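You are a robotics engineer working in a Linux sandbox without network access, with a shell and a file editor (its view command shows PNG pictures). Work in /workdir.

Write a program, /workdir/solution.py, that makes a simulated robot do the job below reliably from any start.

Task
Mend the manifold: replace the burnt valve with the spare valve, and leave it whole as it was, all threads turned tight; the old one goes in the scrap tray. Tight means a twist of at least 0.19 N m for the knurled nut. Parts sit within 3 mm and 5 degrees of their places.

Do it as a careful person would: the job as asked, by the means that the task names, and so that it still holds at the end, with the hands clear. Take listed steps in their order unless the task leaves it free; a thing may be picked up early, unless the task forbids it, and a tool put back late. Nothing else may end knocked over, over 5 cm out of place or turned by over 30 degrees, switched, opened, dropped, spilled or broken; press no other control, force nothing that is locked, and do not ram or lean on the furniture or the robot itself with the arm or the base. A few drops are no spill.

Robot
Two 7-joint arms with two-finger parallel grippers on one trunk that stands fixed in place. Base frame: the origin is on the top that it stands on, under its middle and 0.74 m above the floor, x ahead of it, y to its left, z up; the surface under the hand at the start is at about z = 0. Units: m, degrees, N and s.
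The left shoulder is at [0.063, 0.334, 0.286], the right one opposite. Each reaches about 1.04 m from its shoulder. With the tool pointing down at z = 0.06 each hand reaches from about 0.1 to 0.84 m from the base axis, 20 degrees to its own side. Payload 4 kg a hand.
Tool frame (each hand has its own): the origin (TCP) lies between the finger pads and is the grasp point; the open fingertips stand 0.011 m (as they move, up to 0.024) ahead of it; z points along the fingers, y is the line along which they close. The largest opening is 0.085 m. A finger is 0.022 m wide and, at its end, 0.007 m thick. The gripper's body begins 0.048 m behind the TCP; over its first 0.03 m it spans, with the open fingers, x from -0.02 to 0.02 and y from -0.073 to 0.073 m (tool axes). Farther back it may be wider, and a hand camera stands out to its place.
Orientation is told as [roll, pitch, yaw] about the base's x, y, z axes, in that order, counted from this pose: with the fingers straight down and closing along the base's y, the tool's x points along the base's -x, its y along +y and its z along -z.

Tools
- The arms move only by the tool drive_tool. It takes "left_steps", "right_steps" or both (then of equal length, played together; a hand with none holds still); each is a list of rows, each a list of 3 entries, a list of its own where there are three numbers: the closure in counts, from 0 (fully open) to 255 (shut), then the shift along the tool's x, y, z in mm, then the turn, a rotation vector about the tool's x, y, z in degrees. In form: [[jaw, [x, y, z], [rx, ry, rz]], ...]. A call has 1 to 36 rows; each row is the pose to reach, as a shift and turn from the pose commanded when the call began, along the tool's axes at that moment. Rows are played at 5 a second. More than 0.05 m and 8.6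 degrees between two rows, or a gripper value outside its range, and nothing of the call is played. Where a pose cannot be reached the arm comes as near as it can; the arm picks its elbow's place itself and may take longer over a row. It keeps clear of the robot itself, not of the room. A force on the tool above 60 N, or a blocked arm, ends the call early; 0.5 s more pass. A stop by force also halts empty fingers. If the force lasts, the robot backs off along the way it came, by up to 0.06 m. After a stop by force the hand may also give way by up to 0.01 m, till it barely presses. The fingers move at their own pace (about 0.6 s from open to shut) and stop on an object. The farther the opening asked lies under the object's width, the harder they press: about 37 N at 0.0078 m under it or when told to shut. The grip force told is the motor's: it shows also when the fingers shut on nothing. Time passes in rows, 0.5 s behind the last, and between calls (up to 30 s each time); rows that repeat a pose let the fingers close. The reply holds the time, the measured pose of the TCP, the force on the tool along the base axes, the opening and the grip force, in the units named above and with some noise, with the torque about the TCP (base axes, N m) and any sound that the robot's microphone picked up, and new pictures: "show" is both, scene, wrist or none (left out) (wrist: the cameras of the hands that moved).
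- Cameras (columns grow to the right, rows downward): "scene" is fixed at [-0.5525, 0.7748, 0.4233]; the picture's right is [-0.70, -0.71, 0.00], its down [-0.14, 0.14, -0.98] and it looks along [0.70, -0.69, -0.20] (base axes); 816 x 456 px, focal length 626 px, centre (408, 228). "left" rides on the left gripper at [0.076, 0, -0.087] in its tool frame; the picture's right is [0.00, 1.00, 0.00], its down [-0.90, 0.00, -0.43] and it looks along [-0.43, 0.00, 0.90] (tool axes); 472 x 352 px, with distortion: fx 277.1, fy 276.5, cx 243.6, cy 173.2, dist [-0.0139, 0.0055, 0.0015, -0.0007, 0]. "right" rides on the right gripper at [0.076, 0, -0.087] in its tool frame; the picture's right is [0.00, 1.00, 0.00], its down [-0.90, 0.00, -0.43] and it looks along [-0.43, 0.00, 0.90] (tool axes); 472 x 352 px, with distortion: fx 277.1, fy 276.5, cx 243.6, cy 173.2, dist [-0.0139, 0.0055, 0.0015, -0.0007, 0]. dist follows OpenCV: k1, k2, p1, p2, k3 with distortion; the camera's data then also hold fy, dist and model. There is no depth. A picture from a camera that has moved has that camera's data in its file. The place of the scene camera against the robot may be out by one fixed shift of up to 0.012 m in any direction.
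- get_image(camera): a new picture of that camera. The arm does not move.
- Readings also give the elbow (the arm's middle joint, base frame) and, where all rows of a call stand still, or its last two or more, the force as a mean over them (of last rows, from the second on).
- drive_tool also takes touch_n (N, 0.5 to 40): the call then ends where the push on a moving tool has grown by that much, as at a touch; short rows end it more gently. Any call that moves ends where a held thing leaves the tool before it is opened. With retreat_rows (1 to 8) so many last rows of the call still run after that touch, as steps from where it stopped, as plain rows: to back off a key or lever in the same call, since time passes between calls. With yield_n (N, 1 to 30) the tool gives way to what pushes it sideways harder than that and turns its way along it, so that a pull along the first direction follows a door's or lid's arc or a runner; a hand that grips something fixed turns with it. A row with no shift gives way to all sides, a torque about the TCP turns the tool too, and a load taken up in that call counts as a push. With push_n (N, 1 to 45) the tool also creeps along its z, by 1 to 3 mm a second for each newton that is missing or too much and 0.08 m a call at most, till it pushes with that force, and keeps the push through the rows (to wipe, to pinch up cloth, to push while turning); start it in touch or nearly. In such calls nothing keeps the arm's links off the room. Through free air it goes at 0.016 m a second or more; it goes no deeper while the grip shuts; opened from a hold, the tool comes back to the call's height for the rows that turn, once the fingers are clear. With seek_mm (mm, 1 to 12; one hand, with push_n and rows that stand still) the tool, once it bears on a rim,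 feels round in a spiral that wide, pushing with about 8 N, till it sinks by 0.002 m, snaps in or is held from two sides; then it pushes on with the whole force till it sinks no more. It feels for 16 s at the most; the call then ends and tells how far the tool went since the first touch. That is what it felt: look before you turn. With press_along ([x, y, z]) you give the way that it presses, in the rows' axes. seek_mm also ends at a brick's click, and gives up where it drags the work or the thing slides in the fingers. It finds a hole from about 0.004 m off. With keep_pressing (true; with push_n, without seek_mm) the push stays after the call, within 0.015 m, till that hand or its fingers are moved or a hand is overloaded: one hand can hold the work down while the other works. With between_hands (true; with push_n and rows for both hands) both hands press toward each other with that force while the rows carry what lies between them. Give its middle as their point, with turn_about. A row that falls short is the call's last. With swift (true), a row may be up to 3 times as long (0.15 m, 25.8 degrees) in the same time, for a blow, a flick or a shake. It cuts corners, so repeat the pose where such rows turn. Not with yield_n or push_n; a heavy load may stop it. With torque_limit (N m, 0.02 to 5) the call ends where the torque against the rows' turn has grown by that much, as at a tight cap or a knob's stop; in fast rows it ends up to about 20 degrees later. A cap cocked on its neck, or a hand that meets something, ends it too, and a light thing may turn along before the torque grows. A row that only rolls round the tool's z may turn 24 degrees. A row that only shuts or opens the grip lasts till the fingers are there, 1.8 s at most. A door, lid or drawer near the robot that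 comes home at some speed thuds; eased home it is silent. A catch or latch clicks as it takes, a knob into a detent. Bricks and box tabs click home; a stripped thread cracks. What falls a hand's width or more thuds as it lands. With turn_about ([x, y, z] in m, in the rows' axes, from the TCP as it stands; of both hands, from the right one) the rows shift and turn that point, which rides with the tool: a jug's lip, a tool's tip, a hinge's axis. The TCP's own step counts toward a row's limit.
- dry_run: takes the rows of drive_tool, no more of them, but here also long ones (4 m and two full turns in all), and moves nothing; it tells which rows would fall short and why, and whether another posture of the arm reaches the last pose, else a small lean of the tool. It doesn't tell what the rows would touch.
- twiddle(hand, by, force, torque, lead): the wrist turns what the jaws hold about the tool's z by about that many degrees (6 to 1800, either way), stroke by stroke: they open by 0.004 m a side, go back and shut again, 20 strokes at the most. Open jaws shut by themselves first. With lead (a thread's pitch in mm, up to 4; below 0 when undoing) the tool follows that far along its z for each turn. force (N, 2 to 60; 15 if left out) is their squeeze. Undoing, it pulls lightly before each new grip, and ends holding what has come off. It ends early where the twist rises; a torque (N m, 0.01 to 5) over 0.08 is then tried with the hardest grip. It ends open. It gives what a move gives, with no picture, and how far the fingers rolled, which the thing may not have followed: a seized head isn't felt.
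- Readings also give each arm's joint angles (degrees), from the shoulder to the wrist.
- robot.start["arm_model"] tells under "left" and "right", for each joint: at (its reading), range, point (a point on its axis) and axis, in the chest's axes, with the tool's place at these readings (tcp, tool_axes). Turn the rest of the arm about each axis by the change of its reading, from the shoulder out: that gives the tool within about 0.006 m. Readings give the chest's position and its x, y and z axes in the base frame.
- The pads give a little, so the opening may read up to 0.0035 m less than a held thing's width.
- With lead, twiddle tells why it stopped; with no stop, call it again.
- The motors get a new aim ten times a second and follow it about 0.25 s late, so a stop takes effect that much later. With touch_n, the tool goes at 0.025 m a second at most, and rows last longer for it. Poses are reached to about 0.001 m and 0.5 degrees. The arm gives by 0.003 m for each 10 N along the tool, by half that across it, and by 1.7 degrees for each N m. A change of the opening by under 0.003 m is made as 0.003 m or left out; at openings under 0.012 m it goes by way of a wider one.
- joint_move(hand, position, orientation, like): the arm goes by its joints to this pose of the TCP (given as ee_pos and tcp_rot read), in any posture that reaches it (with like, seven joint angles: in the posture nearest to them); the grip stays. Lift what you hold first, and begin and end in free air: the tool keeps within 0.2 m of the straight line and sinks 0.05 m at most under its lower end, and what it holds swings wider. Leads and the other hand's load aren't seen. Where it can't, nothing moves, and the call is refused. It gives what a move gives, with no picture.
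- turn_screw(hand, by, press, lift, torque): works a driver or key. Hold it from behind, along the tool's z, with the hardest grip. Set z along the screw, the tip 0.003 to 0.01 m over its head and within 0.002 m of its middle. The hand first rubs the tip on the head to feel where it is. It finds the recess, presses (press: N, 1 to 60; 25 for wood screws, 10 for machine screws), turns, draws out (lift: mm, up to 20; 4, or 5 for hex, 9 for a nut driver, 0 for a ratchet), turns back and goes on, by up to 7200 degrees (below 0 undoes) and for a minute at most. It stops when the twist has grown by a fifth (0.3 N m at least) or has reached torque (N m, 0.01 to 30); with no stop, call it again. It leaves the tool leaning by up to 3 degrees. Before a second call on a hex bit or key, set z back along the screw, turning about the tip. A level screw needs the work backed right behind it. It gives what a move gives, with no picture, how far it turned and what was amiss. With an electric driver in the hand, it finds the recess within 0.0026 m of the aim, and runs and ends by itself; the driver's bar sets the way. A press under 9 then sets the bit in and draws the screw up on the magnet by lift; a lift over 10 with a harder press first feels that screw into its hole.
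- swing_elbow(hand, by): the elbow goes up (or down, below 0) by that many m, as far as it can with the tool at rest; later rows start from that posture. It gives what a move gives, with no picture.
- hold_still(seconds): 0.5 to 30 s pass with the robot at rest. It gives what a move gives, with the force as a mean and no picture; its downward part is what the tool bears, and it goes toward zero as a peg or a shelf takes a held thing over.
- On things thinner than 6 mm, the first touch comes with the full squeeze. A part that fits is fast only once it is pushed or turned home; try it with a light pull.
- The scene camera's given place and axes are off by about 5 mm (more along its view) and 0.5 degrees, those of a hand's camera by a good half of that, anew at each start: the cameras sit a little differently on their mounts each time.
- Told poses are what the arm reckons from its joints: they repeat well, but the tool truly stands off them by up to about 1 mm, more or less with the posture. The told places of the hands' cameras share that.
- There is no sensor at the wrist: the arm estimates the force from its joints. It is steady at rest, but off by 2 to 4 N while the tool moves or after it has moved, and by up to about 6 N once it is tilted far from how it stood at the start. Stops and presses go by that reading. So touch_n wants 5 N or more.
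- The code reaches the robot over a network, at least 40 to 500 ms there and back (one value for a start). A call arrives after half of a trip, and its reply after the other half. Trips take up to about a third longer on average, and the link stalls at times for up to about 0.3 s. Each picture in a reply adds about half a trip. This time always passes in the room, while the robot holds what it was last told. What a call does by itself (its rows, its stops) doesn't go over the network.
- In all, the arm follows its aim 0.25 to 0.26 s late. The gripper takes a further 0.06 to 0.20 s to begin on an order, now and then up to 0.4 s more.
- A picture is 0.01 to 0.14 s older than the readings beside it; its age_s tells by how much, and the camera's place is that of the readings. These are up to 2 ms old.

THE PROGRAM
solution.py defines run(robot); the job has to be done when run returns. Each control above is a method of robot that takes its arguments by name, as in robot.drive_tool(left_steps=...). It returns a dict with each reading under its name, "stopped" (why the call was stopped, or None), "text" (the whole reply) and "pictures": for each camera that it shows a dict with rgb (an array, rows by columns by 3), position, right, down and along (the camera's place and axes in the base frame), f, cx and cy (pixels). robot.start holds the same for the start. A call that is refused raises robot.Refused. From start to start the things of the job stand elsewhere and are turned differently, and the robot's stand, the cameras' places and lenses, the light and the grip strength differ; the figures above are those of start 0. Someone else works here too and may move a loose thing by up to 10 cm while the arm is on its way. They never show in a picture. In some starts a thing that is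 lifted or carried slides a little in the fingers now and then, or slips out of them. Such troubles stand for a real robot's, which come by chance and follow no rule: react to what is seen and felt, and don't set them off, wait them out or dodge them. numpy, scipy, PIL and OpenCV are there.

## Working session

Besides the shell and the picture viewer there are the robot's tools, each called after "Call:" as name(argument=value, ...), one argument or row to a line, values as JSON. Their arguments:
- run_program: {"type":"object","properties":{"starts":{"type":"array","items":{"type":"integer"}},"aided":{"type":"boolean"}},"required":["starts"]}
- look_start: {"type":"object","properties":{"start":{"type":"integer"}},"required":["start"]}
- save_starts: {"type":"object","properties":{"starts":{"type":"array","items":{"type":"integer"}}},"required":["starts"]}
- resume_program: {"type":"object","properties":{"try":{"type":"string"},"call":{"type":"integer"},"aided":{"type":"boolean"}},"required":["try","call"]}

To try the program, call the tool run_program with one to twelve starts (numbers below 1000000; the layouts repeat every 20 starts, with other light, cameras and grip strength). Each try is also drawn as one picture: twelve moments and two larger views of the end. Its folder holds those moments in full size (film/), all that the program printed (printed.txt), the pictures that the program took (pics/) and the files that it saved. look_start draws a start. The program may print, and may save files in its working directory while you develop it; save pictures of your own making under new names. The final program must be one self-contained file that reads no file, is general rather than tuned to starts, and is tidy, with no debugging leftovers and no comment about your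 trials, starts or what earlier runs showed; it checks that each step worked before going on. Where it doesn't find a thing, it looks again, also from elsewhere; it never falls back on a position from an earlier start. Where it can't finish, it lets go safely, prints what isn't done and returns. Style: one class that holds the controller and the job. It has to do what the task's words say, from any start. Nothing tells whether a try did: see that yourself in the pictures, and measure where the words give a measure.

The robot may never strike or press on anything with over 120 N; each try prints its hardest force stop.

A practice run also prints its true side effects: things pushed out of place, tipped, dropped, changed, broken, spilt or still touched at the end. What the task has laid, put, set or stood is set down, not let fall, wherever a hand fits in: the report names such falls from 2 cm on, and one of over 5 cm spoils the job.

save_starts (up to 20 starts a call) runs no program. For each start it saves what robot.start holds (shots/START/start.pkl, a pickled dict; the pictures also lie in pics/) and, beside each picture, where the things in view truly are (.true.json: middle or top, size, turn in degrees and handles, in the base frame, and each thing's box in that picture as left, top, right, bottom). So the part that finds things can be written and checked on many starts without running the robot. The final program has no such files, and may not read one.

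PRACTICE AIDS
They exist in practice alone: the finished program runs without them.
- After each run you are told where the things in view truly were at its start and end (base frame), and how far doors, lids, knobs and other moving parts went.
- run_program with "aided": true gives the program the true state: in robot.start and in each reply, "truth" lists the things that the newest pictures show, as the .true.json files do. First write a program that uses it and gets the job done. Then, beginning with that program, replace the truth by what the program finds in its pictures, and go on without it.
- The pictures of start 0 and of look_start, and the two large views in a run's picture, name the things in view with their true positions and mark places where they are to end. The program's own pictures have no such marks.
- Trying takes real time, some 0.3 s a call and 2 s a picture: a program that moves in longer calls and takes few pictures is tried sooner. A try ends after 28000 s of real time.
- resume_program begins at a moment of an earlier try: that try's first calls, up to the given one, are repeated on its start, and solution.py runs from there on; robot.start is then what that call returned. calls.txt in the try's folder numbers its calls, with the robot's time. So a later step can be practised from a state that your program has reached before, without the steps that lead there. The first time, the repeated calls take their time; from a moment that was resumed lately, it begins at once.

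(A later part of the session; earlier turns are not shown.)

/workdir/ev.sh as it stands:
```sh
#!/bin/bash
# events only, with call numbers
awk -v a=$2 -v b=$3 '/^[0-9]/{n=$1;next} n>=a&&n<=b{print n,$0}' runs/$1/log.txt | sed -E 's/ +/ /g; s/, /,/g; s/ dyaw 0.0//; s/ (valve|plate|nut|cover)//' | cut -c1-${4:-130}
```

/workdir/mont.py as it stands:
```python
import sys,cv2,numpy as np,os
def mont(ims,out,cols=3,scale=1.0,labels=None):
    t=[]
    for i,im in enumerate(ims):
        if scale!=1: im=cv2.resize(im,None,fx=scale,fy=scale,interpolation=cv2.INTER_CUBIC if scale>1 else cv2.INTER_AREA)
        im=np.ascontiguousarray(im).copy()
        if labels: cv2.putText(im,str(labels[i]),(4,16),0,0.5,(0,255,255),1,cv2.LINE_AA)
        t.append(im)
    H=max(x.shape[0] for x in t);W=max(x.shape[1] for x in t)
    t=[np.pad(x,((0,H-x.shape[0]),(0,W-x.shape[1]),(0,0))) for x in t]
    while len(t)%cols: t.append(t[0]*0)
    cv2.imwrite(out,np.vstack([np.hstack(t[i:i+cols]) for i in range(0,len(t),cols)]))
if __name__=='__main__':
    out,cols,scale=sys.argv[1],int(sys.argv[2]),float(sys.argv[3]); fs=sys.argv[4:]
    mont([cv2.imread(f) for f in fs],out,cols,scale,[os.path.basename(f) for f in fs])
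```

```bash
cd /workdir; cat src/d_find.py
```

```text
    # ------------------------------------------------------------------ finding things

    def look(self):
        """Takes a picture with the working hand at rest, and notes the bare table that it shows."""
        self.drive([self.aim], show="wrist")
        view = self.make_view(self.side, self.reply)
        bare = cv2.erode(np.uint8(view.labels == TABLE), np.ones((3, 3), np.uint8))
        _, patches, sizes, _ = cv2.connectedComponentsWithStats(bare)
        bare = (bare > 0) & (sizes[patches, cv2.CC_STAT_AREA] > 3000)
        self.ground |= self.sample(bare, self.project(view, self.cells), False)
        return view

    def solids(self, *ignored):
        """The solid pieces of all known things but these, each with its corners in the base frame."""
        things = {**self.places, **({self.held: self.hand @ self.grip} if self.held else {})}
        return [Record(name=name, colour=prism.colour, corners=placed(frame, corners_of([prism])))
                for name, frame in things.items() if name not in ignored
                for prism in SHAPES[name] if prism.z1 - prism.z0 > 0.002]

    def without_others(self, view, name):
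        """The view with what the other known things account for marked as such."""
        labels = view.labels.copy()
        for solid in self.solids(name):
            hull = cv2.convexHull(np.round(self.project(view, solid.corners)).astype(np.int32))
            patch = cv2.dilate(cv2.fillConvexPoly(np.zeros_like(labels), hull, 1), np.ones((5, 5), np.uint8)) > 0
            fitting = LIKENESS[solid.colour or MIXED] > 0.45
            fitting[[GREY, DARK]] |= solid.colour != RED
            labels[patch & fitting[labels]] = KNOWN
        return Record(**{**vars(view), "labels": labels})

    def guesses(self, view, name, near):
        """Rough poses for a loose thing. One that has fallen may lie any way up, and one that is lost at any slant."""
        margin = 0.02 if name in NUTS else 0.085
        allowed = cv2.distanceTransform(np.uint8(~self.ground), cv2.DIST_L2, 5) * CELL < margin
        if near is not None:
            allowed &= norm(self.cells[..., :2] - near[:2, 3], axis=2) < 0.13
        turns, layers = [0], [self.cells[allowed]]
        if name in self.fallen:
            relief = self.relief(name)
            turns, layers = [0, 180, 90, -90], [(self.cells + relief[..., None] * (0, 0, 1))[allowed]]
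        if name in self.lost:
            perch = cv2.dilate(relief, np.ones((13, 13))) - 0.006
            turns += [40, 140, -40, -140]
            layers += [(self.cells + perch[..., None] * (0, 0, 1))[allowed & (perch > relief)]]
        turns = [turn for turn in turns if turn >= 0 or name not in NUTS]
        return [frame for turn, places in product(turns, layers) for frame in self.scan(view, name, turn, places)]

    def locate(self, view, name, near=None):
        """The best sighting of a loose thing, or None."""
        lost, relief = name in self.lost, self.relief(name) * (name in self.fallen)
        view = view if lost else self.without_others(view, name)
        others = [middle_of(other, frame) for other, frame in self.places.items() if other not in (name, "scrap tray")]
        sightings, needed = [], 0.85 if lost else 0.7 if name in self.fallen else 0.6
        for guess in ([] if near is None else [near]) + self.guesses(view, name, near):
            spin = 0 if name in NUTS and abs(guess[2, 2]) > 0.9 else 8
            seen = self.refine(view, name, guess, (0.006, 0.006, 0, 0, 0, spin))
            uneven = np.ptp(relief[tuple(self.cell_of(placed(guess, self.outline(name, 0.004))).T)])
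            if seen.edges < 0.85 and (lost or uneven):
                propped = self.refine(view, name, seen.frame, (0.006, 0.006, 0.004, 8, 8, spin))
                lowest = placed(propped.frame, self.models[name].corners)[:, 2].min()
                seen = propped if propped.edges > seen.edges + 0.12 and lowest > -0.003 else seen
            seen.score += 0.05 * (guess is near)
            taken = any(norm(middle - middle_of(name, seen.frame)) < 0.012 for middle in others)
            if seen.edges > needed and seen.colours > 0.65 and not taken:
                sightings.append(seen)
        best, known = max(sightings, key=lambda seen: seen.score, default=None), self.places.get(name)
        if best and known is not None and name in ("end cover", "scrap tray") and best.frame[:3, 0] @ known[:3, 0] < 0:
            best.frame = best.frame @ pose(yaw=180)
        return best

    def post_views(self):
        """Pictures from one high place after another, all over the table."""
        for side, x, y, yaw in POSTS:
            post = pose((x, y, HIGH), yaw)
            if apart(self.aims[side], post)[0] < 0.01:
                working, self.side = self.side, side
                view = self.look()
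                self.side = working
                yield view
                continue
            self.use(side)
            self.rise()
            if self.reaches(post):
                self.travel(post)
                yield self.look()

    def survey(self):
        """Finds the manifold, the tray and the spare valve, and maps the free table."""
        sightings = {name: [] for name in ("manifold", "scrap tray", "spare valve")}
        for count, view in enumerate(self.post_views(), 1):
            for name, found in sightings.items():
                found += filter(None, [self.locate(view, name)])
            if count >= 5 and all(sightings.values()):
                break
        for name, found in sightings.items():
            if not found:
                raise RuntimeError(f"the {name} was not found")
            self.places[name] = max(found, key=lambda seen: seen.score).frame
            self.claim_ground(name)
        self.use("left")

    def claim_ground(self, name):
        """Counts the table under and just around a known thing as table."""
        corners = self.models[name].corners
        local = placed(inv(self.places[name]), self.cells)
        self.ground |= ((local > corners.min(axis=0) - 0.02) & (local < corners.max(axis=0) + 0.02))[..., :2].all(axis=2)

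    def measure_manifold(self):
        """Looks at the manifold from all round, which gives both its exact place and the camera's."""
        rough = self.places["manifold"]
        middle = self.middle_yaw("left", rough)
        views = []
        self.travel(pose((*rough[:2, 3], 0.23), middle - 135))
        for height, yaw in ((0.23, -135), (0.155, -135), (0.155, -45), (0.155, 45), (0.155, 135), (0.23, 45)):
            self.move(pose((*rough[:2, 3], height), middle + yaw))
            views.append(self.look())
        fits = []
        for turn in (0, 180):
            self.mounts["left"] = np.eye(4)
            fit = self.fit(views, "manifold", rough @ pose(yaw=turn), (0.005, 0.005, 0, 0, 0, 4),
                           (14, 10, 6, 4, 3, 2, 2), calibrate=True)
            fits.append(Record(**vars(fit), mount=self.mounts["left"]))
        best = max(fits, key=lambda fit: fit.edges + fit.colours)
        if best.edges < 0.65:
            self.mounts["left"] = np.eye(4)
            raise RuntimeError("the manifold could not be measured")
        del self.places["manifold"]
        self.places["foot"], self.mounts["left"] = best.frame, best.mount
        self.flip = 0 if abs(wrapped(heading(best.frame) - middle)) < 120 else 180
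        self.seats = {name: raised(best.frame, STACK_FOOT + level * PLATE_PITCH) for level, name in enumerate(STACK)}
        self.seats.update({name: best.frame @ pose((x, 0, COVER_TOP)) for name, x in NUTS.items()})
        self.places.update(self.seats)
        self.seats["spare valve"] = self.seats[SCRAP]

    def on_rods(self, name):
        frame = self.places[name]
        return name != self.held and norm((frame - self.seats[name])[:2, 3]) < 0.003 and frame[2, 3] > STACK_FOOT - 0.004

    def see_on_rods(self, name):
        """Looks down on the manifold; gives the pose of a part that is uppermost on the rods, or None."""
        seat = self.seats[name]
        self.travel(backed(seat @ pose(yaw=self.flip), CARRY))
        view = self.look()
        slack = (0.001, 0.001, 0.004, 0, 0, 0) if name in NUTS else (0.001, 0.001, 0.004, 1, 1, 1)
        heights = np.arange(0, ROD_TIP - seat[2, 3], 0.006)
        fits = [self.refine(view, name, raised(seat, height), slack) for height in heights]
        good = [fit for fit in fits if fit.edges > 0.65 and fit.colours > 0.6
                and norm((fit.frame - seat)[:2, 3]) < 0.0025 and (fit.frame - seat)[2, 3] > -0.005]
        return max(good, key=lambda fit: fit.score).frame if good else None

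    def search(self, name):
        """Looks for a thing that is not where it was: on the rods, from where the hand is, then from all over."""
        self.rise()
        if name in self.seats and norm((self.places[name] - self.seats[name])[:2, 3]) < 0.03:
            frame = self.see_on_rods(name)
            if frame is not None:
                self.places[name] = frame
                return
        found = []
        for count, view in enumerate(chain([self.look()], self.post_views())):
            found += filter(None, [self.locate(view, name)])
            best = max(found, key=lambda seen: seen.score, default=None)
            if best and (min(best.edges, best.colours) > 0.85 or count >= 5):
                break
        if not found:
            if name in self.seats:
                (self.lost if name in self.fallen else self.fallen).add(name)
            raise RuntimeError(f"the {name} was not found")
        self.places[name] = best.frame

    def level_camera(self, view, name):
        """Corrects the height of a camera by a plate that lies in its picture."""
        frame = self.places[name]
        seen = self.refine(view, name, frame, (0.006, 0.006, 0.004, 0, 0, 4))
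        if seen.edges > 0.9 and tilt(frame) % 90 < 1:
            camera = raised(view.camera @ self.mounts[view.side], (frame - seen.frame)[2, 3])
            self.mounts[view.side] = inv(view.camera) @ camera

    def still_there(self, name):
        """Looks at a loose thing again and notes its pose; tells whether it has stayed put."""
        known, view = self.places[name], self.look()
        if self.side == "right" and name not in NUTS:
            self.level_camera(view, name)
        seen = self.locate(view, name, known)
        if not seen:
            self.search(name)
            return False
        self.places[name] = seen.frame
        distance, angle = apart(known, seen.frame)
        return distance < 0.004 and angle < 6

    def measure_grip(self):
        """Sees how the held part sits in the fingers, since it may have slid; tells whether that was made out."""
        view = self.look()
        tips, best = view.hand @ pose((0, 0, -0.015)), None
        for dz, pitch, dx in product((0, -0.006, -0.012), (0, -8, 8), (0, -0.007, 0.007)):
            start = tips @ pose((dx, 0, dz), pitch=pitch) @ inv(tips) @ view.hand @ self.grip
            seen = self.refine(view, self.held, start, (0.004, 0.0005, 0.004, 0.3, 5, 0.3), view.hand)
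            best = seen if best is None or seen.edges > best.edges + 0.04 else best
            if best.edges > 0.87:
                break
        if best.edges > 0.65:
            self.grip = inv(view.hand) @ best.frame
        return best.edges > 0.65

    # ------------------------------------------------------------------ room for the hand

    def relief(self, *ignored):
        """A map of the height of all known things but these."""
        heights = np.zeros(self.ground.shape)
        for solid in self.solids(*ignored):
            hull = cv2.convexHull(self.cell_of(solid.corners)[:, ::-1].astype(np.int32))
            patch = np.zeros_like(heights)
            cv2.fillConvexPoly(patch, hull, solid.corners[:, 2].max())
            if solid.name == "scrap tray":
                patch[cv2.erode(patch, np.ones((5, 5))) > 0] = TRAY_FLOOR
            heights = np.maximum(heights, patch.round(3))
        return heights

    def obstacles(self, *ignored):
        """For each height that things have, a map of the distance to what is at least that high."""
        unknown = cv2.morphologyEx(np.uint8(self.ground), cv2.MORPH_CLOSE, np.ones((3, 3))) == 0
        heights = np.where(unknown, 0.29, self.relief(*ignored))
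        levels = np.unique(heights)
        maps = [cv2.distanceTransform(np.uint8(heights < level), cv2.DIST_L2, 5) * CELL for level in levels]
        return Record(levels=levels, maps=np.array(maps + [np.ones_like(maps[0])]))

    def cell_of(self, points):
        cells = np.round((points[..., :2] - (GRID_X[0], GRID_Y[0])) / CELL).astype(int)
        return np.clip(cells, 0, np.array(self.ground.shape) - 1)

    def clearance(self, frames, points, obstacles):
        """For each pose, how far sideways the points riding on it stay from anything as high as they are."""
        points = np.einsum("nij,kj->nki", frames[:, :3, :3], points) + frames[:, None, :3, 3]
        level = np.searchsorted(obstacles.levels, np.maximum(points[..., 2] - 0.002, 0.001))
        cells = self.cell_of(points)
        return obstacles.maps[level, cells[..., 0], cells[..., 1]].min(axis=1)

    def hand_points(self, opening, held=None):
        """Points on the outside of the fingers, the gripper, its camera and what it holds."""
        half = opening / 2
        profile = np.interp(np.linspace(0, 3, 10), range(4), (-0.023 + (half + 0.008) * 1j, 0.01 + (half + 0.018) * 1j,
                                                              0.048 + 0.072j, 0.078 + 0.072j))
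        points = [(x, sign * spot.imag, spot.real) for spot in profile for x in (-0.013, 0.013) for sign in (-1, 1)]
        points += product((-0.02, 0.02), np.linspace(-0.06, 0.06, 7), [0.048])
        points += product(np.linspace(-0.11, -0.03, 5), np.linspace(-0.04, 0.04, 5), (0.072, 0.13))
        points += [(0.046 * np.cos(a), 0.046 * np.sin(a), z) for a in np.arange(12) * np.pi / 6 for z in (0.08, 0.17, 0.26)]
        if held:
            points += list(placed(self.grip, self.outline(held, 0)))
        return np.array(points)

    def outline(self, name, margin):
        """Points all through the box that holds a thing with that margin."""
        corners = self.models[name].corners
        low, high = corners.min(axis=0) - margin, corners.max(axis=0) + margin
        return np.array(list(product(*(np.linspace(a, b, 2 + int((b - a) / 0.02)) for a, b in zip(low, high)))))

    def in_range(self, side, hands):
        """A quick test of which hand poses lie within an arm's length and its last joint's range."""
        stretch = norm(hands[:, :3, 3] + WRIST * hands[:, :3, 2] - SHOULDERS[side], axis=1)
        yaws = np.degrees(np.arctan2(-hands[:, 0, 1], hands[:, 1, 1]))
        return (stretch > 0.245) & (stretch < 0.715) & (np.abs(wrapped(yaws - self.middle_yaw(side, hands))) < 152)

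    def first_reachable(self, hands, later=None):
        """The index of the first hand pose that the working arm can come down to (and then to the later one)."""
        self.rise()
        for _ in range(2):
            obstacles, refused = self.obstacles(self.held), []
            for index, hand in enumerate(hands):
                if len(refused) == 15:
                    break
                if any(distance < 0.04 and angle < 4 for distance, angle in (apart(hand, other) for other in refused)):
                    continue
                way = [*self.route(backed(hand, CARRY), obstacles), raised(hand, -0.003), backed(hand, CARRY)]
                if self.reaches(*way, *([] if later is None else [backed(later[index], CARRY), later[index]])):
                    return index
                refused.append(hand)
            if not self.untwist():
                break
        return None

    def plain_hold(self):
        """The hand's pose in a part's frame for the grip with which it is fitted."""
        return pose((0, 0, FINGERTIP + 0.004), self.flip)

    def holds(self, name):
        """The ways to take a loose part, the better first: each an arm and poses of its hand in the part's frame.

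        A nut that is not upright is best taken with a lean from which the hand can turn it by a quarter.
        """
        over = turned_over(name, self.places[name])
        rest = lying(name, over)
        turns, shifts, height = (self.flip, self.flip + 180), (0,), 0.004
        if name in NUTS and over in (0, 180):
            ahead = heading(self.places["foot"]) - heading(self.places[name] @ inv(rest))
            turns = ahead + np.array(sorted(range(-150, 181, 30), key=abs))
        elif name not in NUTS:
            shifts = (0.02, -0.02, 0) if over == 180 and name != SCRAP else (0, 0.02, -0.02)
            height = 0.022 if abs(over) == 90 else height

        def hold(lean, shift, turn, along=0.0, height=height):
            tips = (along, 0, height + 0.011 * abs(np.sin(np.radians(lean))))
            return inv(rest) @ pose((shift, 0, 0), turn) @ pose(tips, pitch=lean) @ pose((0, 0, FINGERTIP))

        groups = [(side, [hold(*choice) for choice in product(leans, shifts, turns)])
                  for leans, side in product(((0, 12, -12), (22, -22, 30, -30, 42)), SHOULDERS)]
        if name in NUTS and over == 180:
            groups.insert(0, ("left", [hold(60, 0, turn, -0.0055, 0.002) for turn in turns]))
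        elif name in NUTS and over:
            groups.insert(0, ("left", [hold(-30, 0, 90 + over, 0, 0.002), hold(60, 0, 90 - over, -0.004, 0.002)]))
        return [(side, np.array(holds)) for side, holds in groups]

    def plan_grasp(self, name):
        """Chooses the arm for picking a loose part up; gives the hand's pose in the part's frame, or None."""
        frame, obstacles = self.places[name], self.obstacles(name)
        points = self.hand_points(self.width_of(name, frame) + SPREAD)
        for needed, (side, holds) in product((0.008, 0.001), self.holds(name)):
            hands = frame @ holds
            ways = [hands, hands @ pose((0, 0, 0.045))] + [[backed(hand, z) for hand in hands] for z in (0.12, CARRY)]
            room = np.min([self.clearance(np.array(way), points, obstacles) for way in ways], axis=0)
            usable = self.in_range(side, hands) & (room >= needed)
            if usable.any():
                self.use(side)
                index = self.first_reachable(hands[usable])
                if index is not None:
                    return holds[usable][index]
        return None

    def ways_out(self, name, obstacles):
        """The shifts along which a hemmed-in part can slide, those that give it most room first."""
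        frame, outline, worth = self.places[name], self.outline(name, 0), {}
        for distance, angle in product((0.05, 0.08, 0.12), np.radians(range(0, 360, 30))):
            shift = distance * np.array([np.cos(angle), np.sin(angle), 0])
            way = np.array([pose(shift * gone / distance) @ raised(frame, 0.003) for gone in np.linspace(0.03, distance, 6)])
            room = self.clearance(way, outline, obstacles)
            head_room = self.clearance(np.array([pose((*way[-1, :2, 3], 0.07))]), np.zeros((1, 3)), obstacles)[0]
            stretch = min(norm((way[-1, :3, 3] - shoulder)[:2]) for shoulder in SHOULDERS.values())
            if room.min() > 0 and stretch < 0.6:
                worth[tuple(shift)] = min(head_room, 0.1) + 2 * min(room[-1], 0.04) - 0.2 * distance
        return [np.array(shift) for shift in sorted(worth, key=worth.get, reverse=True)]

    def plan_drag(self, name):
        """Chooses the arm; gives the pose of its shut hand on a hemmed-in part, and the shift that frees it."""
        obstacles, points = self.obstacles(name), self.hand_points(0)
        middle = raised(pose(middle_of(name, self.places[name])), 0.005)
        hands = np.array([middle @ pose(yaw=yaw, pitch=lean) @ pose((-0.011 * np.sign(lean), 0, FINGERTIP))
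                          for lean in (0, 15, -15, 30, -30, 45) for yaw in range(0, 360, 30)])
        approach = [np.array([backed(hand, height) for hand in hands]) for height in (0.12, CARRY)]
        for shift, side in product(self.ways_out(name, obstacles)[:8], SHOULDERS):
            way = [pose(share * shift) @ hands for share in np.linspace(0, 1, 5)]
            room = np.min([self.clearance(frames, points, obstacles) for frames in approach + way], axis=0)
            usable = self.in_range(side, hands) & self.in_range(side, way[-1]) & (room > 0.001)
            if usable.any():
                self.use(side)
                index = self.first_reachable(hands[usable], way[-1][usable])
                if index is not None:
                    return hands[usable][index], shift
        raise RuntimeError(f"the {name} lies where no hand can get at it")

    def best_rest(self):
        """The way up, as near to upright as the grip allows, in which the held part can be set down."""
        turns = (0, 90, -90, 180) if self.held in NUTS else (0, 50, -50, 180)
        points = placed(inv(self.grip), self.hand_points(self.opening))
        lowest = [min(placed(lying(self.held, turn), points)[:, 2].min(), -0.006) for turn in turns]
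        return lying(self.held, turns[np.argmax(lowest)])

    def plan_spot(self):
        """A free place near the manifold for the held part, where the left hand can take it up again."""
        name, foot, rest = self.held, self.places["foot"], self.best_rest()
        obstacles = self.obstacles(name)
        places = self.cells[::3, ::3][self.ground[::3, ::3]]
        places = places[norm(places - foot[:3, 3], axis=1) < 0.7]
        choices = np.arange(-180, 180, 30) if name in NUTS else np.arange(-120, 121, 30)
        turns = np.repeat(choices, len(places))
        spots = np.repeat([pose(yaw=heading(foot) + turn) for turn in choices], len(places), axis=0)
        spots[:, :3, 3] = np.tile(places, (len(choices), 1))
        hands, later = spots @ rest @ inv(self.grip), spots @ self.plain_hold()
        if name in NUTS and tilt(rest) > 45:
            later = spots @ pose(yaw=180 * (rest[0, 2] < -0.7), pitch=60) @ pose((0, 0, 0.035))
        stretch = norm(spots[:, :2, 3] - SHOULDERS["left"][:2], axis=1)
        usable = self.in_range(self.side, hands) & self.in_range("left", later) & (stretch > 0.27) & (stretch < 0.67)
        spots, hands, later, turns = spots[usable], hands[usable], later[usable], turns[usable]
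        points = self.hand_points(self.opening + SPREAD)
        room = np.min([self.clearance(spots, self.outline(name, 0.02) * (1, 1, 0), obstacles),
                       self.clearance(later, points, obstacles), self.clearance(hands, points, obstacles),
                       self.clearance(hands @ pose((0, 0, 0.1)), points, obstacles)], axis=0)
        head_room = self.clearance(spots, np.array([(0, 0, 0.07)]), obstacles)
        cost = (norm(spots[:, :3, 3] - foot[:3, 3], axis=1) + 0.0005 * np.abs(turns)
                - 8 * np.minimum(room, 0.025) - 2.5 * np.minimum(head_room, 0.15))
        order = [index for index in np.argsort(cost) if room[index] > 0.008]
        index = self.first_reachable(hands[order], later[order] if self.side == "left" else None)
        if index is None:
            raise RuntimeError(f"there is no room to set the {name} down")
        return spots[order[index]] @ rest
```

```bash
cd /workdir; cat src/e_job.py
```

```text
    # ------------------------------------------------------------------ picking up and setting down

    @staticmethod
    def width_of(name, frame=np.eye(4)):
        """How far apart the fingers are on a part that they took from above in that pose."""
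        if name in NUTS:
            return 0.027
        return 0.0165 if abs(turned_over(name, frame)) == 90 else 0.042

    def in_tray(self, name):
        """Whether a part lies wholly inside the tray."""
        corners = placed(inv(self.places["scrap tray"]) @ self.places[name], self.models[name].corners)
        return (np.abs(corners[:, :2]) < (0.09, 0.055)).all() and corners[:, 2].min() < 0.012

    def drag_clear(self, name):
        """Presses the shut fingers on a part that is hemmed in, and draws it out into the open."""
        self.fumbles = 0
        hand, shift = self.plan_drag(name)
        self.jaws[self.side] = 255
        self.travel(backed(hand, CARRY))
        if not self.still_there(name):
            return
        self.move(raised(hand, 0.04))
        self.feel_to(raised(hand, -0.01), 6)
        self.drive(self.path(self.aim, pose(shift) @ self.aim, 0.005), push_n=10,
                   press_along=(TOOL_AXES @ -self.aim[2, :3]).tolist())
        self.places[name] = pose(shift) @ self.places[name]
        self.fallen.add(name)
        self.move(raised(self.aim, 0.04))
        self.rise()
        self.still_there(name)

    def pick_up(self, name):
        """Takes a loose part, once it has been seen to lie still from near; tells whether its grip is known."""
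        self.untwist()
        for count in range(8):
            frame = self.places[name]
            askew = tilt(frame @ inv(lying(name, turned_over(name, frame)))) > 20 and frame[2, 3] < 0.06
            hold, width = None if askew or self.fumbles > 1 else self.plan_grasp(name), self.width_of(name, frame)
            if hold is None:
                self.drag_clear(name)
                continue
            self.jaws[self.side] = self.jaw_for(width + SPREAD)
            self.travel(backed(self.places[name] @ hold, CARRY))
            if not self.still_there(name):
                continue
            self.move(self.places[name] @ hold @ pose((0, 0, 0.045)))
            if count < 4 and not self.still_there(name):
                continue
            hand = self.places[name] @ hold
            self.fumbles += 1
            self.move(hand @ pose((0, 0, 0.025)))
            if self.feel_to(hand, 12, 0.005) and apart(self.hand, hand)[0] > 0.004:
                raise RuntimeError(f"the fingers met something on their way to the {name}")
            self.close_on(name, width)
            self.fumbles = 0
            self.lost.discard(name)
            self.rise()
            return self.measure_grip()
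        raise RuntimeError(f"the {name} does not lie still")

    def fetch(self, name):
        """Gets a loose part into the left hand with the plain grip, first moving or righting it if need be."""
        for _ in range(7):
            known = self.pick_up(name)
            offset, slant = norm(self.grip[:2, 3]), tilt(self.grip)
            if name == SCRAP:
                fitting = slant < 7 or slant > 173
            else:
                ahead = name in NUTS or abs(wrapped(heading(self.grip) - self.flip)) < 90
                fitting = slant < 7 and offset < 0.004 and ahead
            if known and fitting and self.side == "left":
                return
            if known and name not in (SCRAP, *NUTS) and slant > 160 and offset > 0.012:
                self.hand_over()
            self.park()
        raise RuntimeError(f"the {name} could not be gripped squarely")

    def hand_over(self):
        """Rights a plate that is held upside down by passing it to the other hand, which takes it from above."""
        name, width = self.held, self.width_of(self.held)
        self.travel(MEETING[self.side])
        self.untwist()
        self.swing_to(pose((0.36, 0, HIGH), heading(MEETING[self.side]), 88), LEVEL_POSTURE)
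        if not self.measure_grip():
            raise RuntimeError(f"the {name} sits askew in the fingers")
        part = self.places[name] = self.hand @ self.grip
        free_end = -np.sign(inv(self.grip)[0, 3]) * 0.02
        hand = min((part @ pose((free_end, 0, FINGERTIP + 0.004), turn) for turn in (0, 180)), key=lambda hand: hand[2, 0])
        holder, grip = self.side, self.grip
        self.side, self.held = OTHER[holder], None
        try:
            self.jaws[self.side] = self.jaw_for(width + SPREAD)
            self.swing_to(hand @ pose((0, 0, 0.18)), LEVEL_POSTURE)
            self.move(hand @ pose((0, 0, 0.04)))
            self.feel_to(hand, 12, 0.005)
            self.close_on(name, width)
            holder, grip = self.side, self.grip
        finally:
            self.part_hands(holder, name, grip)

    def part_hands(self, holder, name, grip):
        """Takes the empty hand away from a plate, and turns the one that holds it upright again."""
        self.side = OTHER[holder]
        try:
            self.open_to(self.width_of(name) + SPREAD)
            self.move(self.aim @ pose((0, 0, 0.18)), 0.03)
            self.swing_to(self.rest_pose(self.side))
        finally:
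            self.side, self.held, self.grip = holder, name, grip
        self.swing_to(MEETING[holder])

    def set_down(self, spot, lean=np.eye(4)):
        """Lowers the held part until the surface bears it, and lets go."""
        name, corners = self.held, self.models[self.held].corners
        self.travel(backed(spot @ lean @ inv(self.grip), CARRY))
        self.move(raised(spot @ lean @ inv(self.grip), 0.04))
        known = self.measure_grip() and tilt(spot) < 5
        hand = spot @ lean @ inv(self.grip)
        self.move(raised(hand, 0.025))
        for force in (6, 10):
            self.feel_to(raised(hand, -0.007), force, 0.005)
            if placed(self.hand @ self.grip, corners)[:, 2].min() < placed(spot, corners)[:, 2].min() + 0.007:
                break
        else:
            if known:
                self.ground[tuple(self.cell_of(placed(spot, self.outline(name, 0.002))).T)] = False
                raise RuntimeError(f"something is in the way under the {name}")
        if not known:
            self.fallen.add(name)
        self.open_to(self.opening + 0.012)
        self.places[name] = spot
        self.move(self.aim @ pose((0, 0, 0.05)), 0.02)

    def park(self):
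        name = self.held
        self.set_down(self.plan_spot())
        self.places[name] = self.settled(name)
        self.still_there(name)
        self.rise()

    def settled(self, name):
        """The pose in which a part that was let go is expected to lie."""
        frame = self.places[name]
        if name in NUTS and turned_over(name, frame) in (0, 180):
            return pose((*frame[:2, 3], 0)) @ lying(name, turned_over(name, frame))
        if name not in NUTS and 40 < tilt(frame) < 60:
            return pose((*frame[:2, 3], 0), np.degrees(np.arctan2(frame[1, 0], frame[0, 0])))
        return frame

    # ------------------------------------------------------------------ nuts

    def nut_hand(self, name, height, turn):
        """The hand on a nut whose underside is at that height, turned from the middle of its range."""
        seat = self.seats[name]
        return pose((*seat[:2, 3], height + FINGERTIP + 0.0045), self.middle_yaw("left", seat) + turn)

    def stroke(self, angle, release=True):
        """Shuts on a nut and turns it clockwise by the angle; with release, opens and turns back."""
        start, count = self.aim, int(np.ceil(abs(angle) / 24))
        sink = THREAD_PITCH * angle / 360
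        shares = np.arange(count + 1) / count
        frames = [start @ pose((0, 0, -sink * share), -angle * share) for share in shares]
        jaws = [255] * len(frames)
        if release:
            frames += [frames[-1]] + [start @ pose((0, 0, -sink), -angle * share) for share in shares[::-1]]
            jaws += [255] + [self.jaw_for(0.037)] * len(shares)
        self.drive(frames, jaws)

    def comes_along(self):
        """Pulls lightly on the gripped nut; tells whether it came along, and goes back if it did not."""
        start, height = self.aim, self.hand[2, 3]
        self.drive(self.path(start, raised(start, 0.0045), 0.002))
        if self.hand[2, 3] > height + 0.0025:
            return True
        self.drive(self.path(self.aim, start, 0.003))
        return False

    def turn_back(self, angle):
        self.open_to(0.037)
        self.drive([self.aim @ pose(yaw=turn) for turn in np.linspace(0, angle, 1 + int(np.ceil(abs(angle) / 24)))[1:]])

    def unscrew(self, name):
        if not self.on_rods(name):
            return
        height = min(self.places[name][2, 3], THREAD_START)
        self.jaws["left"] = self.jaw_for(0.038)
        start = self.nut_hand(name, height, -STROKE / 2)
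        self.travel(backed(start, CARRY))
        self.move(start, 0.02)
        for _ in range(int((THREAD_START - height) / THREAD_PITCH * 360 / STROKE - 0.5)):
            self.stroke(-STROKE)
        for _ in range(6):
            self.stroke(-STROKE, release=False)
            self.places[name] = raised(self.seats[name], self.hand[2, 3] - start[2, 3] + height - COVER_TOP)
            self.close_on(name, self.width_of(name))
            if self.comes_along():
                self.rise()
                self.measure_grip()
                self.park()
                return
            self.turn_back(-STROKE)
        raise RuntimeError(f"the {name} does not come off")

    def screw_on(self, name):
        if not self.on_rods(name):
            self.fetch(name)
            self.start_thread(name)
        height = self.places[name][2, 3]
        self.jaws["left"] = self.jaw_for(0.038)
        start = self.nut_hand(name, height, STROKE / 2)
        if self.aim[2, 3] > CARRY - 0.01:
            self.travel(backed(start, CARRY))
        self.move(start, 0.02)
        for _ in range(int((height - COVER_TOP - 0.0006) / THREAD_PITCH * 360 / STROKE)):
            self.stroke(STROKE)
        self.tighten(name)

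    def start_thread(self, name):
        """Sets the held nut on its rod and gives it a first turn; lets go only once the thread holds it."""
        seat = self.seats[name]
        for _ in range(3):
            yaw = self.middle_yaw("left", seat) + STROKE / 2 + heading(self.grip)
            self.enter_rods(pose(seat[:3, 3], yaw), THREAD_START, 7)
            axis, start = pose(seat[:3, 3]), self.aim
            self.drive([axis @ pose((0, 0, -THREAD_PITCH * turn / 360), -turn) @ inv(axis) @ start
                        for turn in np.arange(8, STROKE + 1, 8)])
            if not self.comes_along():
                self.open_to(0.038)
                self.places[name] = raised(seat, THREAD_START - COVER_TOP - THREAD_PITCH * STROKE / 360)
                return
        raise RuntimeError(f"the {name} does not take the thread")

    def tighten(self, name):
        """Turns a nut home until a second try at the same twist no longer moves it, and sees that it is down."""
        self.places[name] = self.seats[name]
        torque = TIGHT
        for _ in range(6):
            self.move(self.nut_hand(name, COVER_TOP + 0.001, 0), 0.02)
            self.settle(self.robot.twiddle(hand="left", by=540, force=20, torque=torque, lead=THREAD_PITCH * 1000))
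            self.jaws["left"] = self.jaw_for(0.039)
            if "rose to the torque" not in (self.reply["stopped"] or ""):
                torque = max(0.26, torque - 0.03)
            elif abs(self.reply["fingers rolled"]) < 20:
                break
        else:
            raise RuntimeError(f"the {name} does not come tight")
        self.confirm_seated(name)

    # ------------------------------------------------------------------ plates

    def enter_rods(self, seat, floor, force):
        """Lines the held part up over the rod tips and lowers it onto them, at most to the floor height."""
        hover = raised(seat, ROD_TIP + 0.006 - seat[2, 3])
        self.travel(backed(hover @ inv(self.grip), CARRY))
        for attempt in range(4):
            self.move(raised(hover, 0.006) @ inv(self.grip), 0.02)
            if not self.measure_grip() or tilt(self.grip) > 12:
                raise RuntimeError(f"the {self.held} sits askew in the fingers")
            self.move(hover @ inv(self.grip))
            for _ in range(3):
                error = (hover - self.hand @ self.grip)[:3, 3] * (1, 1, 0)
                if norm(error) > 0.0005:
                    self.drive([pose(0.8 * error) @ self.aim])
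            self.feel_to(raised(self.aim, floor - 0.004 - hover[2, 3]), force, 0.003)
            if attempt and (self.hand @ self.grip)[2, 3] > ROD_TIP - 0.003:
                self.drive([self.aim] * 3, push_n=8, seek_mm=4)
            if (self.hand @ self.grip)[2, 3] < ROD_TIP - 0.003:
                return
        raise RuntimeError(f"the {self.held} does not go onto the rods")

    def confirm_seated(self, name):
        frame = self.see_on_rods(name)
        if frame is None or abs((frame - self.seats[name])[2, 3]) > 0.003:
            raise RuntimeError(f"the {name} is not down in its place")
        self.places[name] = self.seats[name]

    def lift_off(self, name):
        """Draws the uppermost plate off the rods."""
        self.use("left")
        self.jaws["left"] = self.jaw_for(self.width_of(name) + SPREAD)
        frame = self.see_on_rods(name)
        if frame is None:
            raise RuntimeError(f"the {name} is not seen on top of the stack")
        seat = self.seats[name]
        self.places[name] = frame if frame[2, 3] > seat[2, 3] + 0.003 else seat
        self.move(self.places[name] @ self.plain_hold(), 0.02)
        self.close_on(name, self.width_of(name))
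        self.rise()
        self.measure_grip()

    def take_off(self, name):
        if self.on_rods(name):
            self.lift_off(name)
            self.park()

    def put_on(self, name):
        seat = self.seats[name]
        if self.on_rods(name):
            if self.places[name][2, 3] < seat[2, 3] + 0.003:
                return self.confirm_seated(name)
            self.lift_off(name)
        else:
            self.fetch(name)
        self.enter_rods(seat, ROD_TIP - 0.008, 12)
        for force in (10, 16, 22):
            gap = (self.hand @ self.grip - seat)[2, 3]
            self.feel_to(raised(self.aim, -gap - 0.005), force, 0.005)
            if (self.hand @ self.grip - seat)[2, 3] < 0.002:
                break
        self.open_to(self.width_of(name) + SPREAD)
        self.places[name] = seat
        self.confirm_seated(name)

    def sight_tray(self):
        """Finds the tray anew from beside it, where the held part does not hide it."""
        for _ in range(5):
            tray = self.places["scrap tray"]
            posts = np.array([pose((*tray[:2, 3], CARRY + 0.02), yaw) @ pose((-0.02, beside, 0))
                              for yaw in range(0, 360, 20) for beside in (-0.14, 0.14)])
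            room = self.clearance(posts, self.hand_points(self.opening, self.held), self.obstacles(self.held))
            posts = sorted(posts[self.in_range(self.side, posts) & (room > 0.015)],
                           key=lambda post: np.dot(apart(post, self.aim), (1, 0.002)))
            post = next((post for post in posts[:10] if self.reaches(post)), None)
            if post is not None:
                self.travel(post)
            if self.still_there("scrap tray") and self.still_there("scrap tray"):
                return
        raise RuntimeError("the scrap tray does not lie still")

    def scrap(self, name):
        if self.in_tray(name):
            return
        if self.on_rods(name):
            self.lift_off(name)
        else:
            self.fetch(name)
        self.sight_tray()
        tray, rest = self.places["scrap tray"], self.best_rest()
        outward = tray[:3, 3] * (1, 1, 0) - SHOULDERS[self.side] * (1, 1, 0)
        across = np.cross((0, 0, 1), outward / norm(outward))
        options = []
        for lean, (x, y), turn in product((0, 4, 8, 12, 18, 25), ((0, 0), *product((0.01, -0.01), (0.007, -0.007))), (0, 180)):
            spot = tray @ pose((x, y, TRAY_FLOOR), turn) @ pose((0.0105, 0, 0)) @ rest
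            options.append((spot, twist(np.r_[0, 0, 0, lean * across @ spot[:3, :3]])))
        hands = np.array([spot @ lean @ inv(self.grip) for spot, lean in options])
        room = self.clearance(hands, self.hand_points(0.053), self.obstacles(name, "scrap tray"))
        usable = np.flatnonzero(self.in_range(self.side, hands))
        usable = sorted(usable, key=lambda index: room[index] < 0.004)
        index = self.first_reachable(hands[usable])
        if index is None:
            raise RuntimeError("the hand cannot get into the scrap tray")
        self.set_down(*options[usable[index]])
        self.rise()
        self.fallen.add(name)
        self.still_there(name)
        self.still_there("scrap tray")
        if not self.in_tray(name):
            raise RuntimeError(f"the {name} is not in the scrap tray")

    # ------------------------------------------------------------------ the job

    def make_ready(self, name):
        """Moves a part that the left hand cannot take with the plain grip to where it can."""
        hold = self.plan_grasp(name)
        if hold is None or self.side != "left" or not np.allclose(hold, self.plain_hold(), atol=1e-3):
            self.pick_up(name)
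            self.park()
        self.use("left")

    def make_safe(self):
        """Sets down whatever is held and draws the open hand back."""
        if self.held:
            self.rise()
            self.park()
        if self.aim[2, 3] < CARRY - 0.002:
            self.open_to(self.opening + 0.012)
            self.rise()
        self.open_to(0.07)

    def attempt(self, action, name):
        """Carries a step out, and after a mishap finds the part again and goes on from there."""
        for count in range(9):
            try:
                if count:
                    self.make_safe()
                    if name in self.places and self.seats:
                        self.search(name)
                    self.use("left")
                self.untwist()
                action(*filter(None, [name]))
                return True
            except (RuntimeError, self.robot.Refused) as mishap:
                print(f"Setback: {mishap}.")
        return False

    def run(self):
        above = STACK[:STACK.index(SCRAP):-1]
        steps = [("unfolding the arms", self.unfold_arms, None), ("finding the things", self.survey, None),
                 ("measuring the manifold", self.measure_manifold, None),
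                 ("laying the spare valve ready", self.make_ready, "spare valve")]
        steps += [(f"unscrewing the {name}", self.unscrew, name) for name in NUTS]
        steps += [(f"taking off the {name}", self.take_off, name) for name in above]
        steps += [("scrapping the burnt valve", self.scrap, SCRAP)]
        steps += [(f"fitting the {name}", self.put_on, name) for name in ("spare valve", *above[::-1])]
        steps += [(f"screwing on the {name}", self.screw_on, name) for name in NUTS]
        while steps and self.attempt(*steps[0][1:]):
            steps.pop(0)
        if not self.attempt(self.withdraw, None) and self.held:
            self.let_down()
        print("Not done: " + ", ".join(step[0] for step in steps) + "." if steps else "The manifold is mended.")

    def let_down(self):
        """Lowers the held part onto whatever is beneath it, lets go and draws the hand back."""
        self.feel_to(raised(self.aim, FINGERTIP - self.aim[2, 3]), 8, 0.012)
        self.open_to(self.opening + 0.012)
        self.drive(self.path(self.aim, backed(self.aim, HIGH)))

    def withdraw(self):
        self.make_safe()
        self.move(backed(self.aim, max(self.aim[2, 3], 0.26)))


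def run(robot):
    ManifoldMender(robot).run()
```

```bash
cd /workdir; ./ev.sh 018_start26 0 220 | grep -i -E "tray|!!!" | head -20; echo; ./ev.sh 018_start31 0 400 | grep -i -E "tray|!!!|CHAOS|burnt" | head -70; cat b5.py; cat a3.py; cat tw.py; ls runs/018_start26; ls runs/018_start26/pics | sed -n 60,90p
```

```text
5 LOC scrap tray none
6 LOC scrap tray [272.2,147.8,0.0] y90.1 t0.0 e0.98 c1.00 ERR [2.2,-2.2,0.0] dyaw 0.1 ttilt 0
9 LOC scrap tray [272.5,149.5,0.0] y-89.8 t0.0 e0.96 c1.00 ERR [2.5,-0.5,0.0] dyaw -179.8 ttilt 0
12 LOC scrap tray [271.2,150.4,0.0] y-89.9 t0.0 e0.95 c0.99 ERR [1.2,0.4,-0.0] dyaw -179.9 ttilt 0
16 LOC scrap tray [270.7,145.0,0.0] y89.1 t0.0 e0.71 c1.00 
83 !!!!! CHAOS second [-31.0,-4.0,154.0] -> [([-27.0,136.0,9.0],-135,0),([-78.0,-77.0,9.0],51,180)]
83 !!!!! Setback: dropped.
111 !!!!! CHAOS end [-14.0,-8.0,153.0] -> [([-1.0,-70.0,12.0],12,9)]
111 !!!!! Setback: dropped.
125 !!!!! CHAOS grey [-26.0,-10.0,153.0] -> [([-10.0,0.0,37.0],-1,0),([-31.0,-171.0,9.0],9,180)]
125 !!!!! Setback: dropped.
173 !!!!! CHAOS burnt [5.0,0.0,155.0] -> [([-83.0,72.0,13.0],61,12)]
173 !!!!! Setback: dropped.
217 LOC scrap tray none
218 LOC scrap tray none
219 LOC scrap tray none

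5 LOC scrap tray none
6 LOC scrap tray [271.2,152.2,0.0] y-90.2 t0.0 e0.60 c1.00 ERR [1.2,2.2,-0.0] dyaw 179.8 ttilt 0
9 LOC scrap tray [270.8,150.9,0.0] y89.8 t0.0 e0.77 c1.00 ERR [0.8,0.9,0.0] dyaw -0.2 ttilt 0
12 LOC scrap tray [271.0,155.1,0.0] y-90.3 t0.0 e0.81 c0.99 ERR [1.0,5.1,0.0] dyaw 179.7 ttilt 0
16 LOC scrap tray [268.6,146.1,0.0] y88.5 t0.0 e0.65 c0.97 
117 !!!!! Setback: the end slipped out of the fingers.
129 !!!!! CHAOS grey [34.0,34.0,153.0] -> [([-11.0,-0.0,37.0],0,0),([27.0,127.0,9.0],20,180)]
129 !!!!! Setback: dropped.
148 ===== scrap burnt
150 RODS burnt [-0.2,0.3,0.9] y0.0 t0.6 n14 e0.90 c0.91 ERR [-0.7,0.6,0.3] dyaw -0.0 ttilt 0
154 GRIP burnt [0.1,0.5,-26.0] y0.0 t0.1 n1 e0.99 c0.94 ERR [-0.0,1.0,0.1] dyaw -0.1 ttilt 0
158 !!!!! CHAOS burnt [9.0,4.0,155.0] -> [([-31.0,74.0,20.0],-28,159)]
158 !!!!! Setback: dropped.
161 RODS burnt none n14 e0.88 c0.64 
162 LOC burnt [172.2,-123.3,30.2] y-115.9 t164.5 e0.94 c0.97 ERR [-0.2,0.1,1.1] dyaw -177.9 ttilt 159
164 GRASP burnt left [-24.7,0.0,-10.6] y0.0 t168.0
166 LOC burnt [172.3,-123.3,30.2] y-116.0 t164.5 e0.97 c0.97 ERR [-0.1,0.1,1.1] dyaw -178.0 ttilt 159
168 LOC burnt [172.3,-123.2,29.6] y-115.3 t159.2 e0.97 c0.95 ERR [-0.7,0.6,0.5] dyaw -177.3 ttilt 159
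173 GRIP burnt [-22.2,-0.9,-15.5] y0.2 t167.9 n1 e0.99 c0.92 ERR [-0.2,0.9,1.0] dyaw -177.3 ttilt 159
174 SPOT burnt [356.0,14.0,17.7] y29.9 t180.0
177 GRIP burnt [-21.8,0.6,-15.1] y0.2 t167.7 n1 e0.99 c0.81 ERR [-0.5,0.3,0.7] dyaw 179.8 ttilt 180
182 LOC burnt [355.9,14.2,17.7] y30.0 t180.0 e0.97 c0.93 ERR [-0.0,0.5,0.2] dyaw 180.0 ttilt 180
184 GRASP burnt left [0.0,0.0,-8.8] y-180.0 t180.0
188 LOC burnt [355.6,14.1,17.7] y29.9 t180.0 e0.99 c0.97 ERR [-0.3,0.3,0.2] dyaw 179.9 ttilt 180
190 LOC burnt [355.6,14.1,17.7] y29.9 t180.0 e0.95 c0.98 ERR [-0.3,0.3,0.2] dyaw 179.9 ttilt 180
195 GRIP burnt [-0.7,-0.7,-8.1] y179.9 t179.8 n1 e1.00 c0.96 ERR [-0.3,0.5,1.3] dyaw 180.0 ttilt 180
198 LOC scrap tray none
199 LOC scrap tray none
200 LOC scrap tray none
203 LOC scrap tray none
206 LOC scrap tray none
209 LOC scrap tray none
213 LOC scrap tray none
216 LOC scrap tray none
219 LOC scrap tray none
224 LOC scrap tray none
227 LOC scrap tray none
232 LOC scrap tray none
232 !!!!! Setback: the scrap tray was not found.
233 SPOT burnt [356.0,14.0,17.7] y29.9 t180.0
236 GRIP burnt [-1.6,-0.7,-11.9] y-180.0 t173.7 n1 e1.00 c0.94 ERR [-0.3,0.6,1.4] dyaw -180.0 ttilt 174
241 LOC burnt [355.5,13.6,17.7] y30.1 t180.0 e0.97 c0.98 ERR [-0.4,0.8,0.2] dyaw -179.9 ttilt 180
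244 LOC burnt [355.4,13.4,17.7] y30.1 t180.0 e0.99 c0.97 ERR [-0.5,0.7,0.2] dyaw -179.9 ttilt 180
245 GRASP burnt left [0.0,0.0,-8.8] y-180.0 t180.0
247 LOC burnt [355.5,13.5,17.7] y30.1 t180.0 e0.99 c0.97 ERR [-0.4,0.8,0.2] dyaw -179.9 ttilt 180
249 LOC burnt [355.0,13.7,17.7] y30.0 t180.0 e0.97 c0.97 ERR [-0.9,1.0,0.2] dyaw -180.0 ttilt 180
254 GRIP burnt [-0.9,-0.7,-8.7] y179.9 t179.9 n1 e1.00 c0.96 ERR [0.1,0.5,0.7] dyaw 179.8 ttilt 180
257 LOC scrap tray none
258 LOC scrap tray none
259 LOC scrap tray none
262 LOC scrap tray none
265 LOC scrap tray none
268 LOC scrap tray none
272 LOC scrap tray none
275 LOC scrap tray none
278 LOC scrap tray none
283 LOC scrap tray none
286 LOC scrap tray none
291 LOC scrap tray none
291 !!!!! Setback: the scrap tray was not found.
292 SPOT burnt [356.0,14.0,17.7] y29.9 t180.0
295 GRIP burnt [-0.8,-0.7,-8.4] y179.9 t179.8 n1 e1.00 c0.94 ERR [-0.4,0.2,1.2] dyaw 179.9 ttilt 180
300 LOC burnt [355.4,13.8,17.7] y29.9 t180.0 e0.93 c0.98 ERR [-0.5,1.0,0.2] dyaw 179.9 ttilt 180
303 LOC burnt [355.7,13.6,17.7] y30.0 t180.0 e0.99 c0.97 ERR [-0.2,0.9,0.2] dyaw 180.0 ttilt 180
304 GRASP burnt left [0.0,0.0,-8.8] y-180.0 t180.0
306 LOC burnt [355.7,13.7,17.7] y30.0 t180.0 e0.99 c0.97 ERR [-0.2,0.9,0.2] dyaw 180.0 ttilt 180
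308 LOC burnt [355.5,13.7,17.7] y29.9 t180.0 e0.96 c0.98 ERR [-0.4,0.9,0.2] dyaw 179.9 ttilt 180
313 GRIP burnt [-0.5,-0.9,-8.4] y180.0 t179.6 n1 e0.99 c0.95 ERR [0.2,0.8,1.1] dyaw 180.0 ttilt 180
316 LOC scrap tray none
317 LOC scrap tray none
from a3 import *
def test(run,name,a,b,level):
    v,W=setup(run); foot=v.places.pop('manifold'); v.places={'foot':foot}
    v.seats={n: raised(foot, STACK_FOOT + l * PLATE_PITCH) for l, n in enumerate(STACK)}
    last={}
    for w in W:
        for t in w.truth or []:
            if 'centre' not in t: continue
            n=t['name']
            if n=='knurled nut' or n=='valve leaflet': continue
            if n=='grey valve' and abs(t['centre'][2]-0.037)<0.002: n='lower valve'
            last[n]=t
        if a<=w.i<=b and w.side=='left':
            for n,t in last.items():
                if n!=name: v.places[n]=tpose(t)
            v.places[name]=raised(foot,0.15)
            v.fallen={name}; v.lost={name} if level else set(); v.reply=w.reply
            t0=time.time(); o=v.locate(w,name); t=last[name]
            vis=any(q is t for q in w.truth)
            print(w.i,'vis',vis,'none' if o is None else (np.round((placed(o.frame,np.array([-.0105,0,.0085]))-t['centre'])*1000),round(tilt(o.frame)),t['tilt'],'e%.2f c%.2f s%.2f'%(o.edges,o.colours,o.score)),'%.1fs'%(time.time()-t0))
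if __name__=='__main__':
    test('015_start20','grey valve',351,386,1)
    test('015_start21','burnt valve',148,190,1)
    test('015_start23','burnt valve',171,176,1)
    test('015_start25','burnt valve',145,148,0)
# offline replay of LOC events: which rest is chosen
exec(open('tw.py').read())
import re
def setup(run):
    v,W=load(run)
    k=[k for k,w in enumerate(W) if any(t.startswith('MANIFOLD') for t in w.tags)][0]
    c=[t for t in W[k].truth if t['name']=='end cover'][0]['centre']
    f=v.fit(W[k-5:k+1],'manifold',pose((c[0],c[1],0),90),[.005,.005,0,0,0,4],(14,10,6,4,3,2,2),calibrate=True)
    v.ground=cv2.imread(f'runs/{run}/ground.png',0)>0; v.places={'manifold':f.frame}
    return v,W[k+1:]
if __name__=='__main__':
  for run in sys.argv[1:]:
    v,W=setup(run); v.fallen={'first nut'}; res=[]
    for w in W:
        if not any(t.startswith('LOC first nut [') for t in w.tags) or w.side!='left': continue
        t=[t for t in w.truth if t['name']=='knurled nut' and abs(t['centre'][2]-0.12)>0.002]
        if not t: continue
        t=t[0]; v.reply=w.reply; t0=time.time(); o=v.locate(w,'first nut')
        got=None if o is None else abs(turned_over('first nut',o.frame))
        res.append((got==round(t['tilt']/90)*90,None if o is None else o.edges))
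        if not res[-1][0]: print(w.i,t['tilt'],got,o and round(o.edges,2),'dist %.2f'%norm(w.camera[:3,3]-t['centre']),'angle %.0f'%np.degrees(np.arctan2(norm((w.camera[:3,3]-t['centre'])[:2]),(w.camera[:3,3]-t['centre'])[2])))
    print(run,len(res),sum(r[0] for r in res),np.percentile([r[1] for r in res if r[0]],[0,10,50]),time.time()-t0)
import pickle,time,sys,os
from mont import mont
exec(open('final.py').read())
from PIL import Image
class Fake:
    Refused=Exception
    def __init__(s,start): s.start=start
def load(run):
    L=pickle.load(open(f'runs/{run}/calls.pkl','rb'))
    v=ManifoldMender(Fake(L[0][2])); out=[]; k=0
    txt=open(f'runs/{run}/log.txt').read().split('\n')
    after={};cur=0
    for l in txt:
        if l[:1].isdigit(): cur=int(l.split()[0])
        else: after.setdefault(cur,[]).append(l.strip())
    files=sorted((f for f in os.listdir(f'runs/{run}/pics') if f.endswith('png') and not f.startswith('000') and 'scene' not in f),key=lambda f:int(f.split('_')[0]))
    for i,(n,a,r) in enumerate(L):
        if i==0 or isinstance(r,str) or not r.get('pictures'): continue
        for side in [q for q in r['pictures'] if q!='scene']:
            if k>=len(files): break
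            f=files[k]; f=f.split('_')[0]+'_'+side+'.png'; k+=1
            r['pictures'][side]['rgb']=np.array(Image.open(f'runs/{run}/pics/{f}').convert('RGB'))
            w=v.make_view(side,r); w.truth=r.get('truth'); w.i=i; w.tags=after.get(i,[]); w.reply=r; w.file=f; out.append(w)
    return v,out
def tpose(t):
    n=t['name']; off={'end cover':0,'feed plate':0.006,'knurled nut':0,'scrap tray':0}.get(n,-0.0105)
    return pose(t['centre'],t['yaw']+180)@pose((-off,0,-t['size'][2]/2))
PAL=np.uint8([[150,190,210],[160,160,160],[20,20,20],[255,80,0],[0,200,0],[20,70,120],[0,220,255],[0,0,255],[255,0,255],[255,255,255]])
def bright(w): return (255*(w.lens['rgb'][...,::-1]/255.)**0.7).astype(np.uint8)
def draw(v,w,name,T,z=4,pad=12):
    m=v.match_edges(w,v.models[name],T,2); px=v.project(w,placed(T,m.points))
    lo=np.maximum(px.min(0)-pad,0).astype(int); hi=(px.max(0)+pad).astype(int)
    im=bright(w)[lo[1]:hi[1],lo[0]:hi[0]]
    im=cv2.resize(im,None,fx=z,fy=z,interpolation=cv2.INTER_CUBIC)
    for p,t,wt in zip(px,m.targets,m.weights):
        q=lambda a:tuple(np.round((a-lo+0.5)*z-0.5).astype(int).tolist())
        if wt>0.2: cv2.line(im,q(p),q(t),(0,255,0),1)
        cv2.circle(im,q(p),1,(0,0,255),-1)
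    return im
def grid(ims,cols,name):
    h=max(i.shape[0] for i in ims); w=max(i.shape[1] for i in ims); rows=-(-len(ims)//cols)
    o=np.zeros((rows*h,cols*w,3),np.uint8)
    for k,i in enumerate(ims): o[k//cols*h:k//cols*h+i.shape[0],k%cols*w:k%cols*w+i.shape[1]]=i
    cv2.imwrite(name,o)
calls.pkl
calls.txt
film
film.png
ground.png
log.txt
pics
printed.txt
solution.py
142_scene.png
145_left.json
145_left.png
146_left.json
146_left.png
148_left.json
148_left.png
152_left.json
152_left.png
157_left.json
157_left.png
157_scene.json
157_scene.png
160_left.json
160_left.png
161_left.json
161_left.png
162_right.json
162_right.png
167_left.json
167_left.png
171_left.json
171_left.png
174_left.json
174_left.png
179_left.json
179_left.png
184_left.json
184_left.png
188_left.json
188_left.png
```

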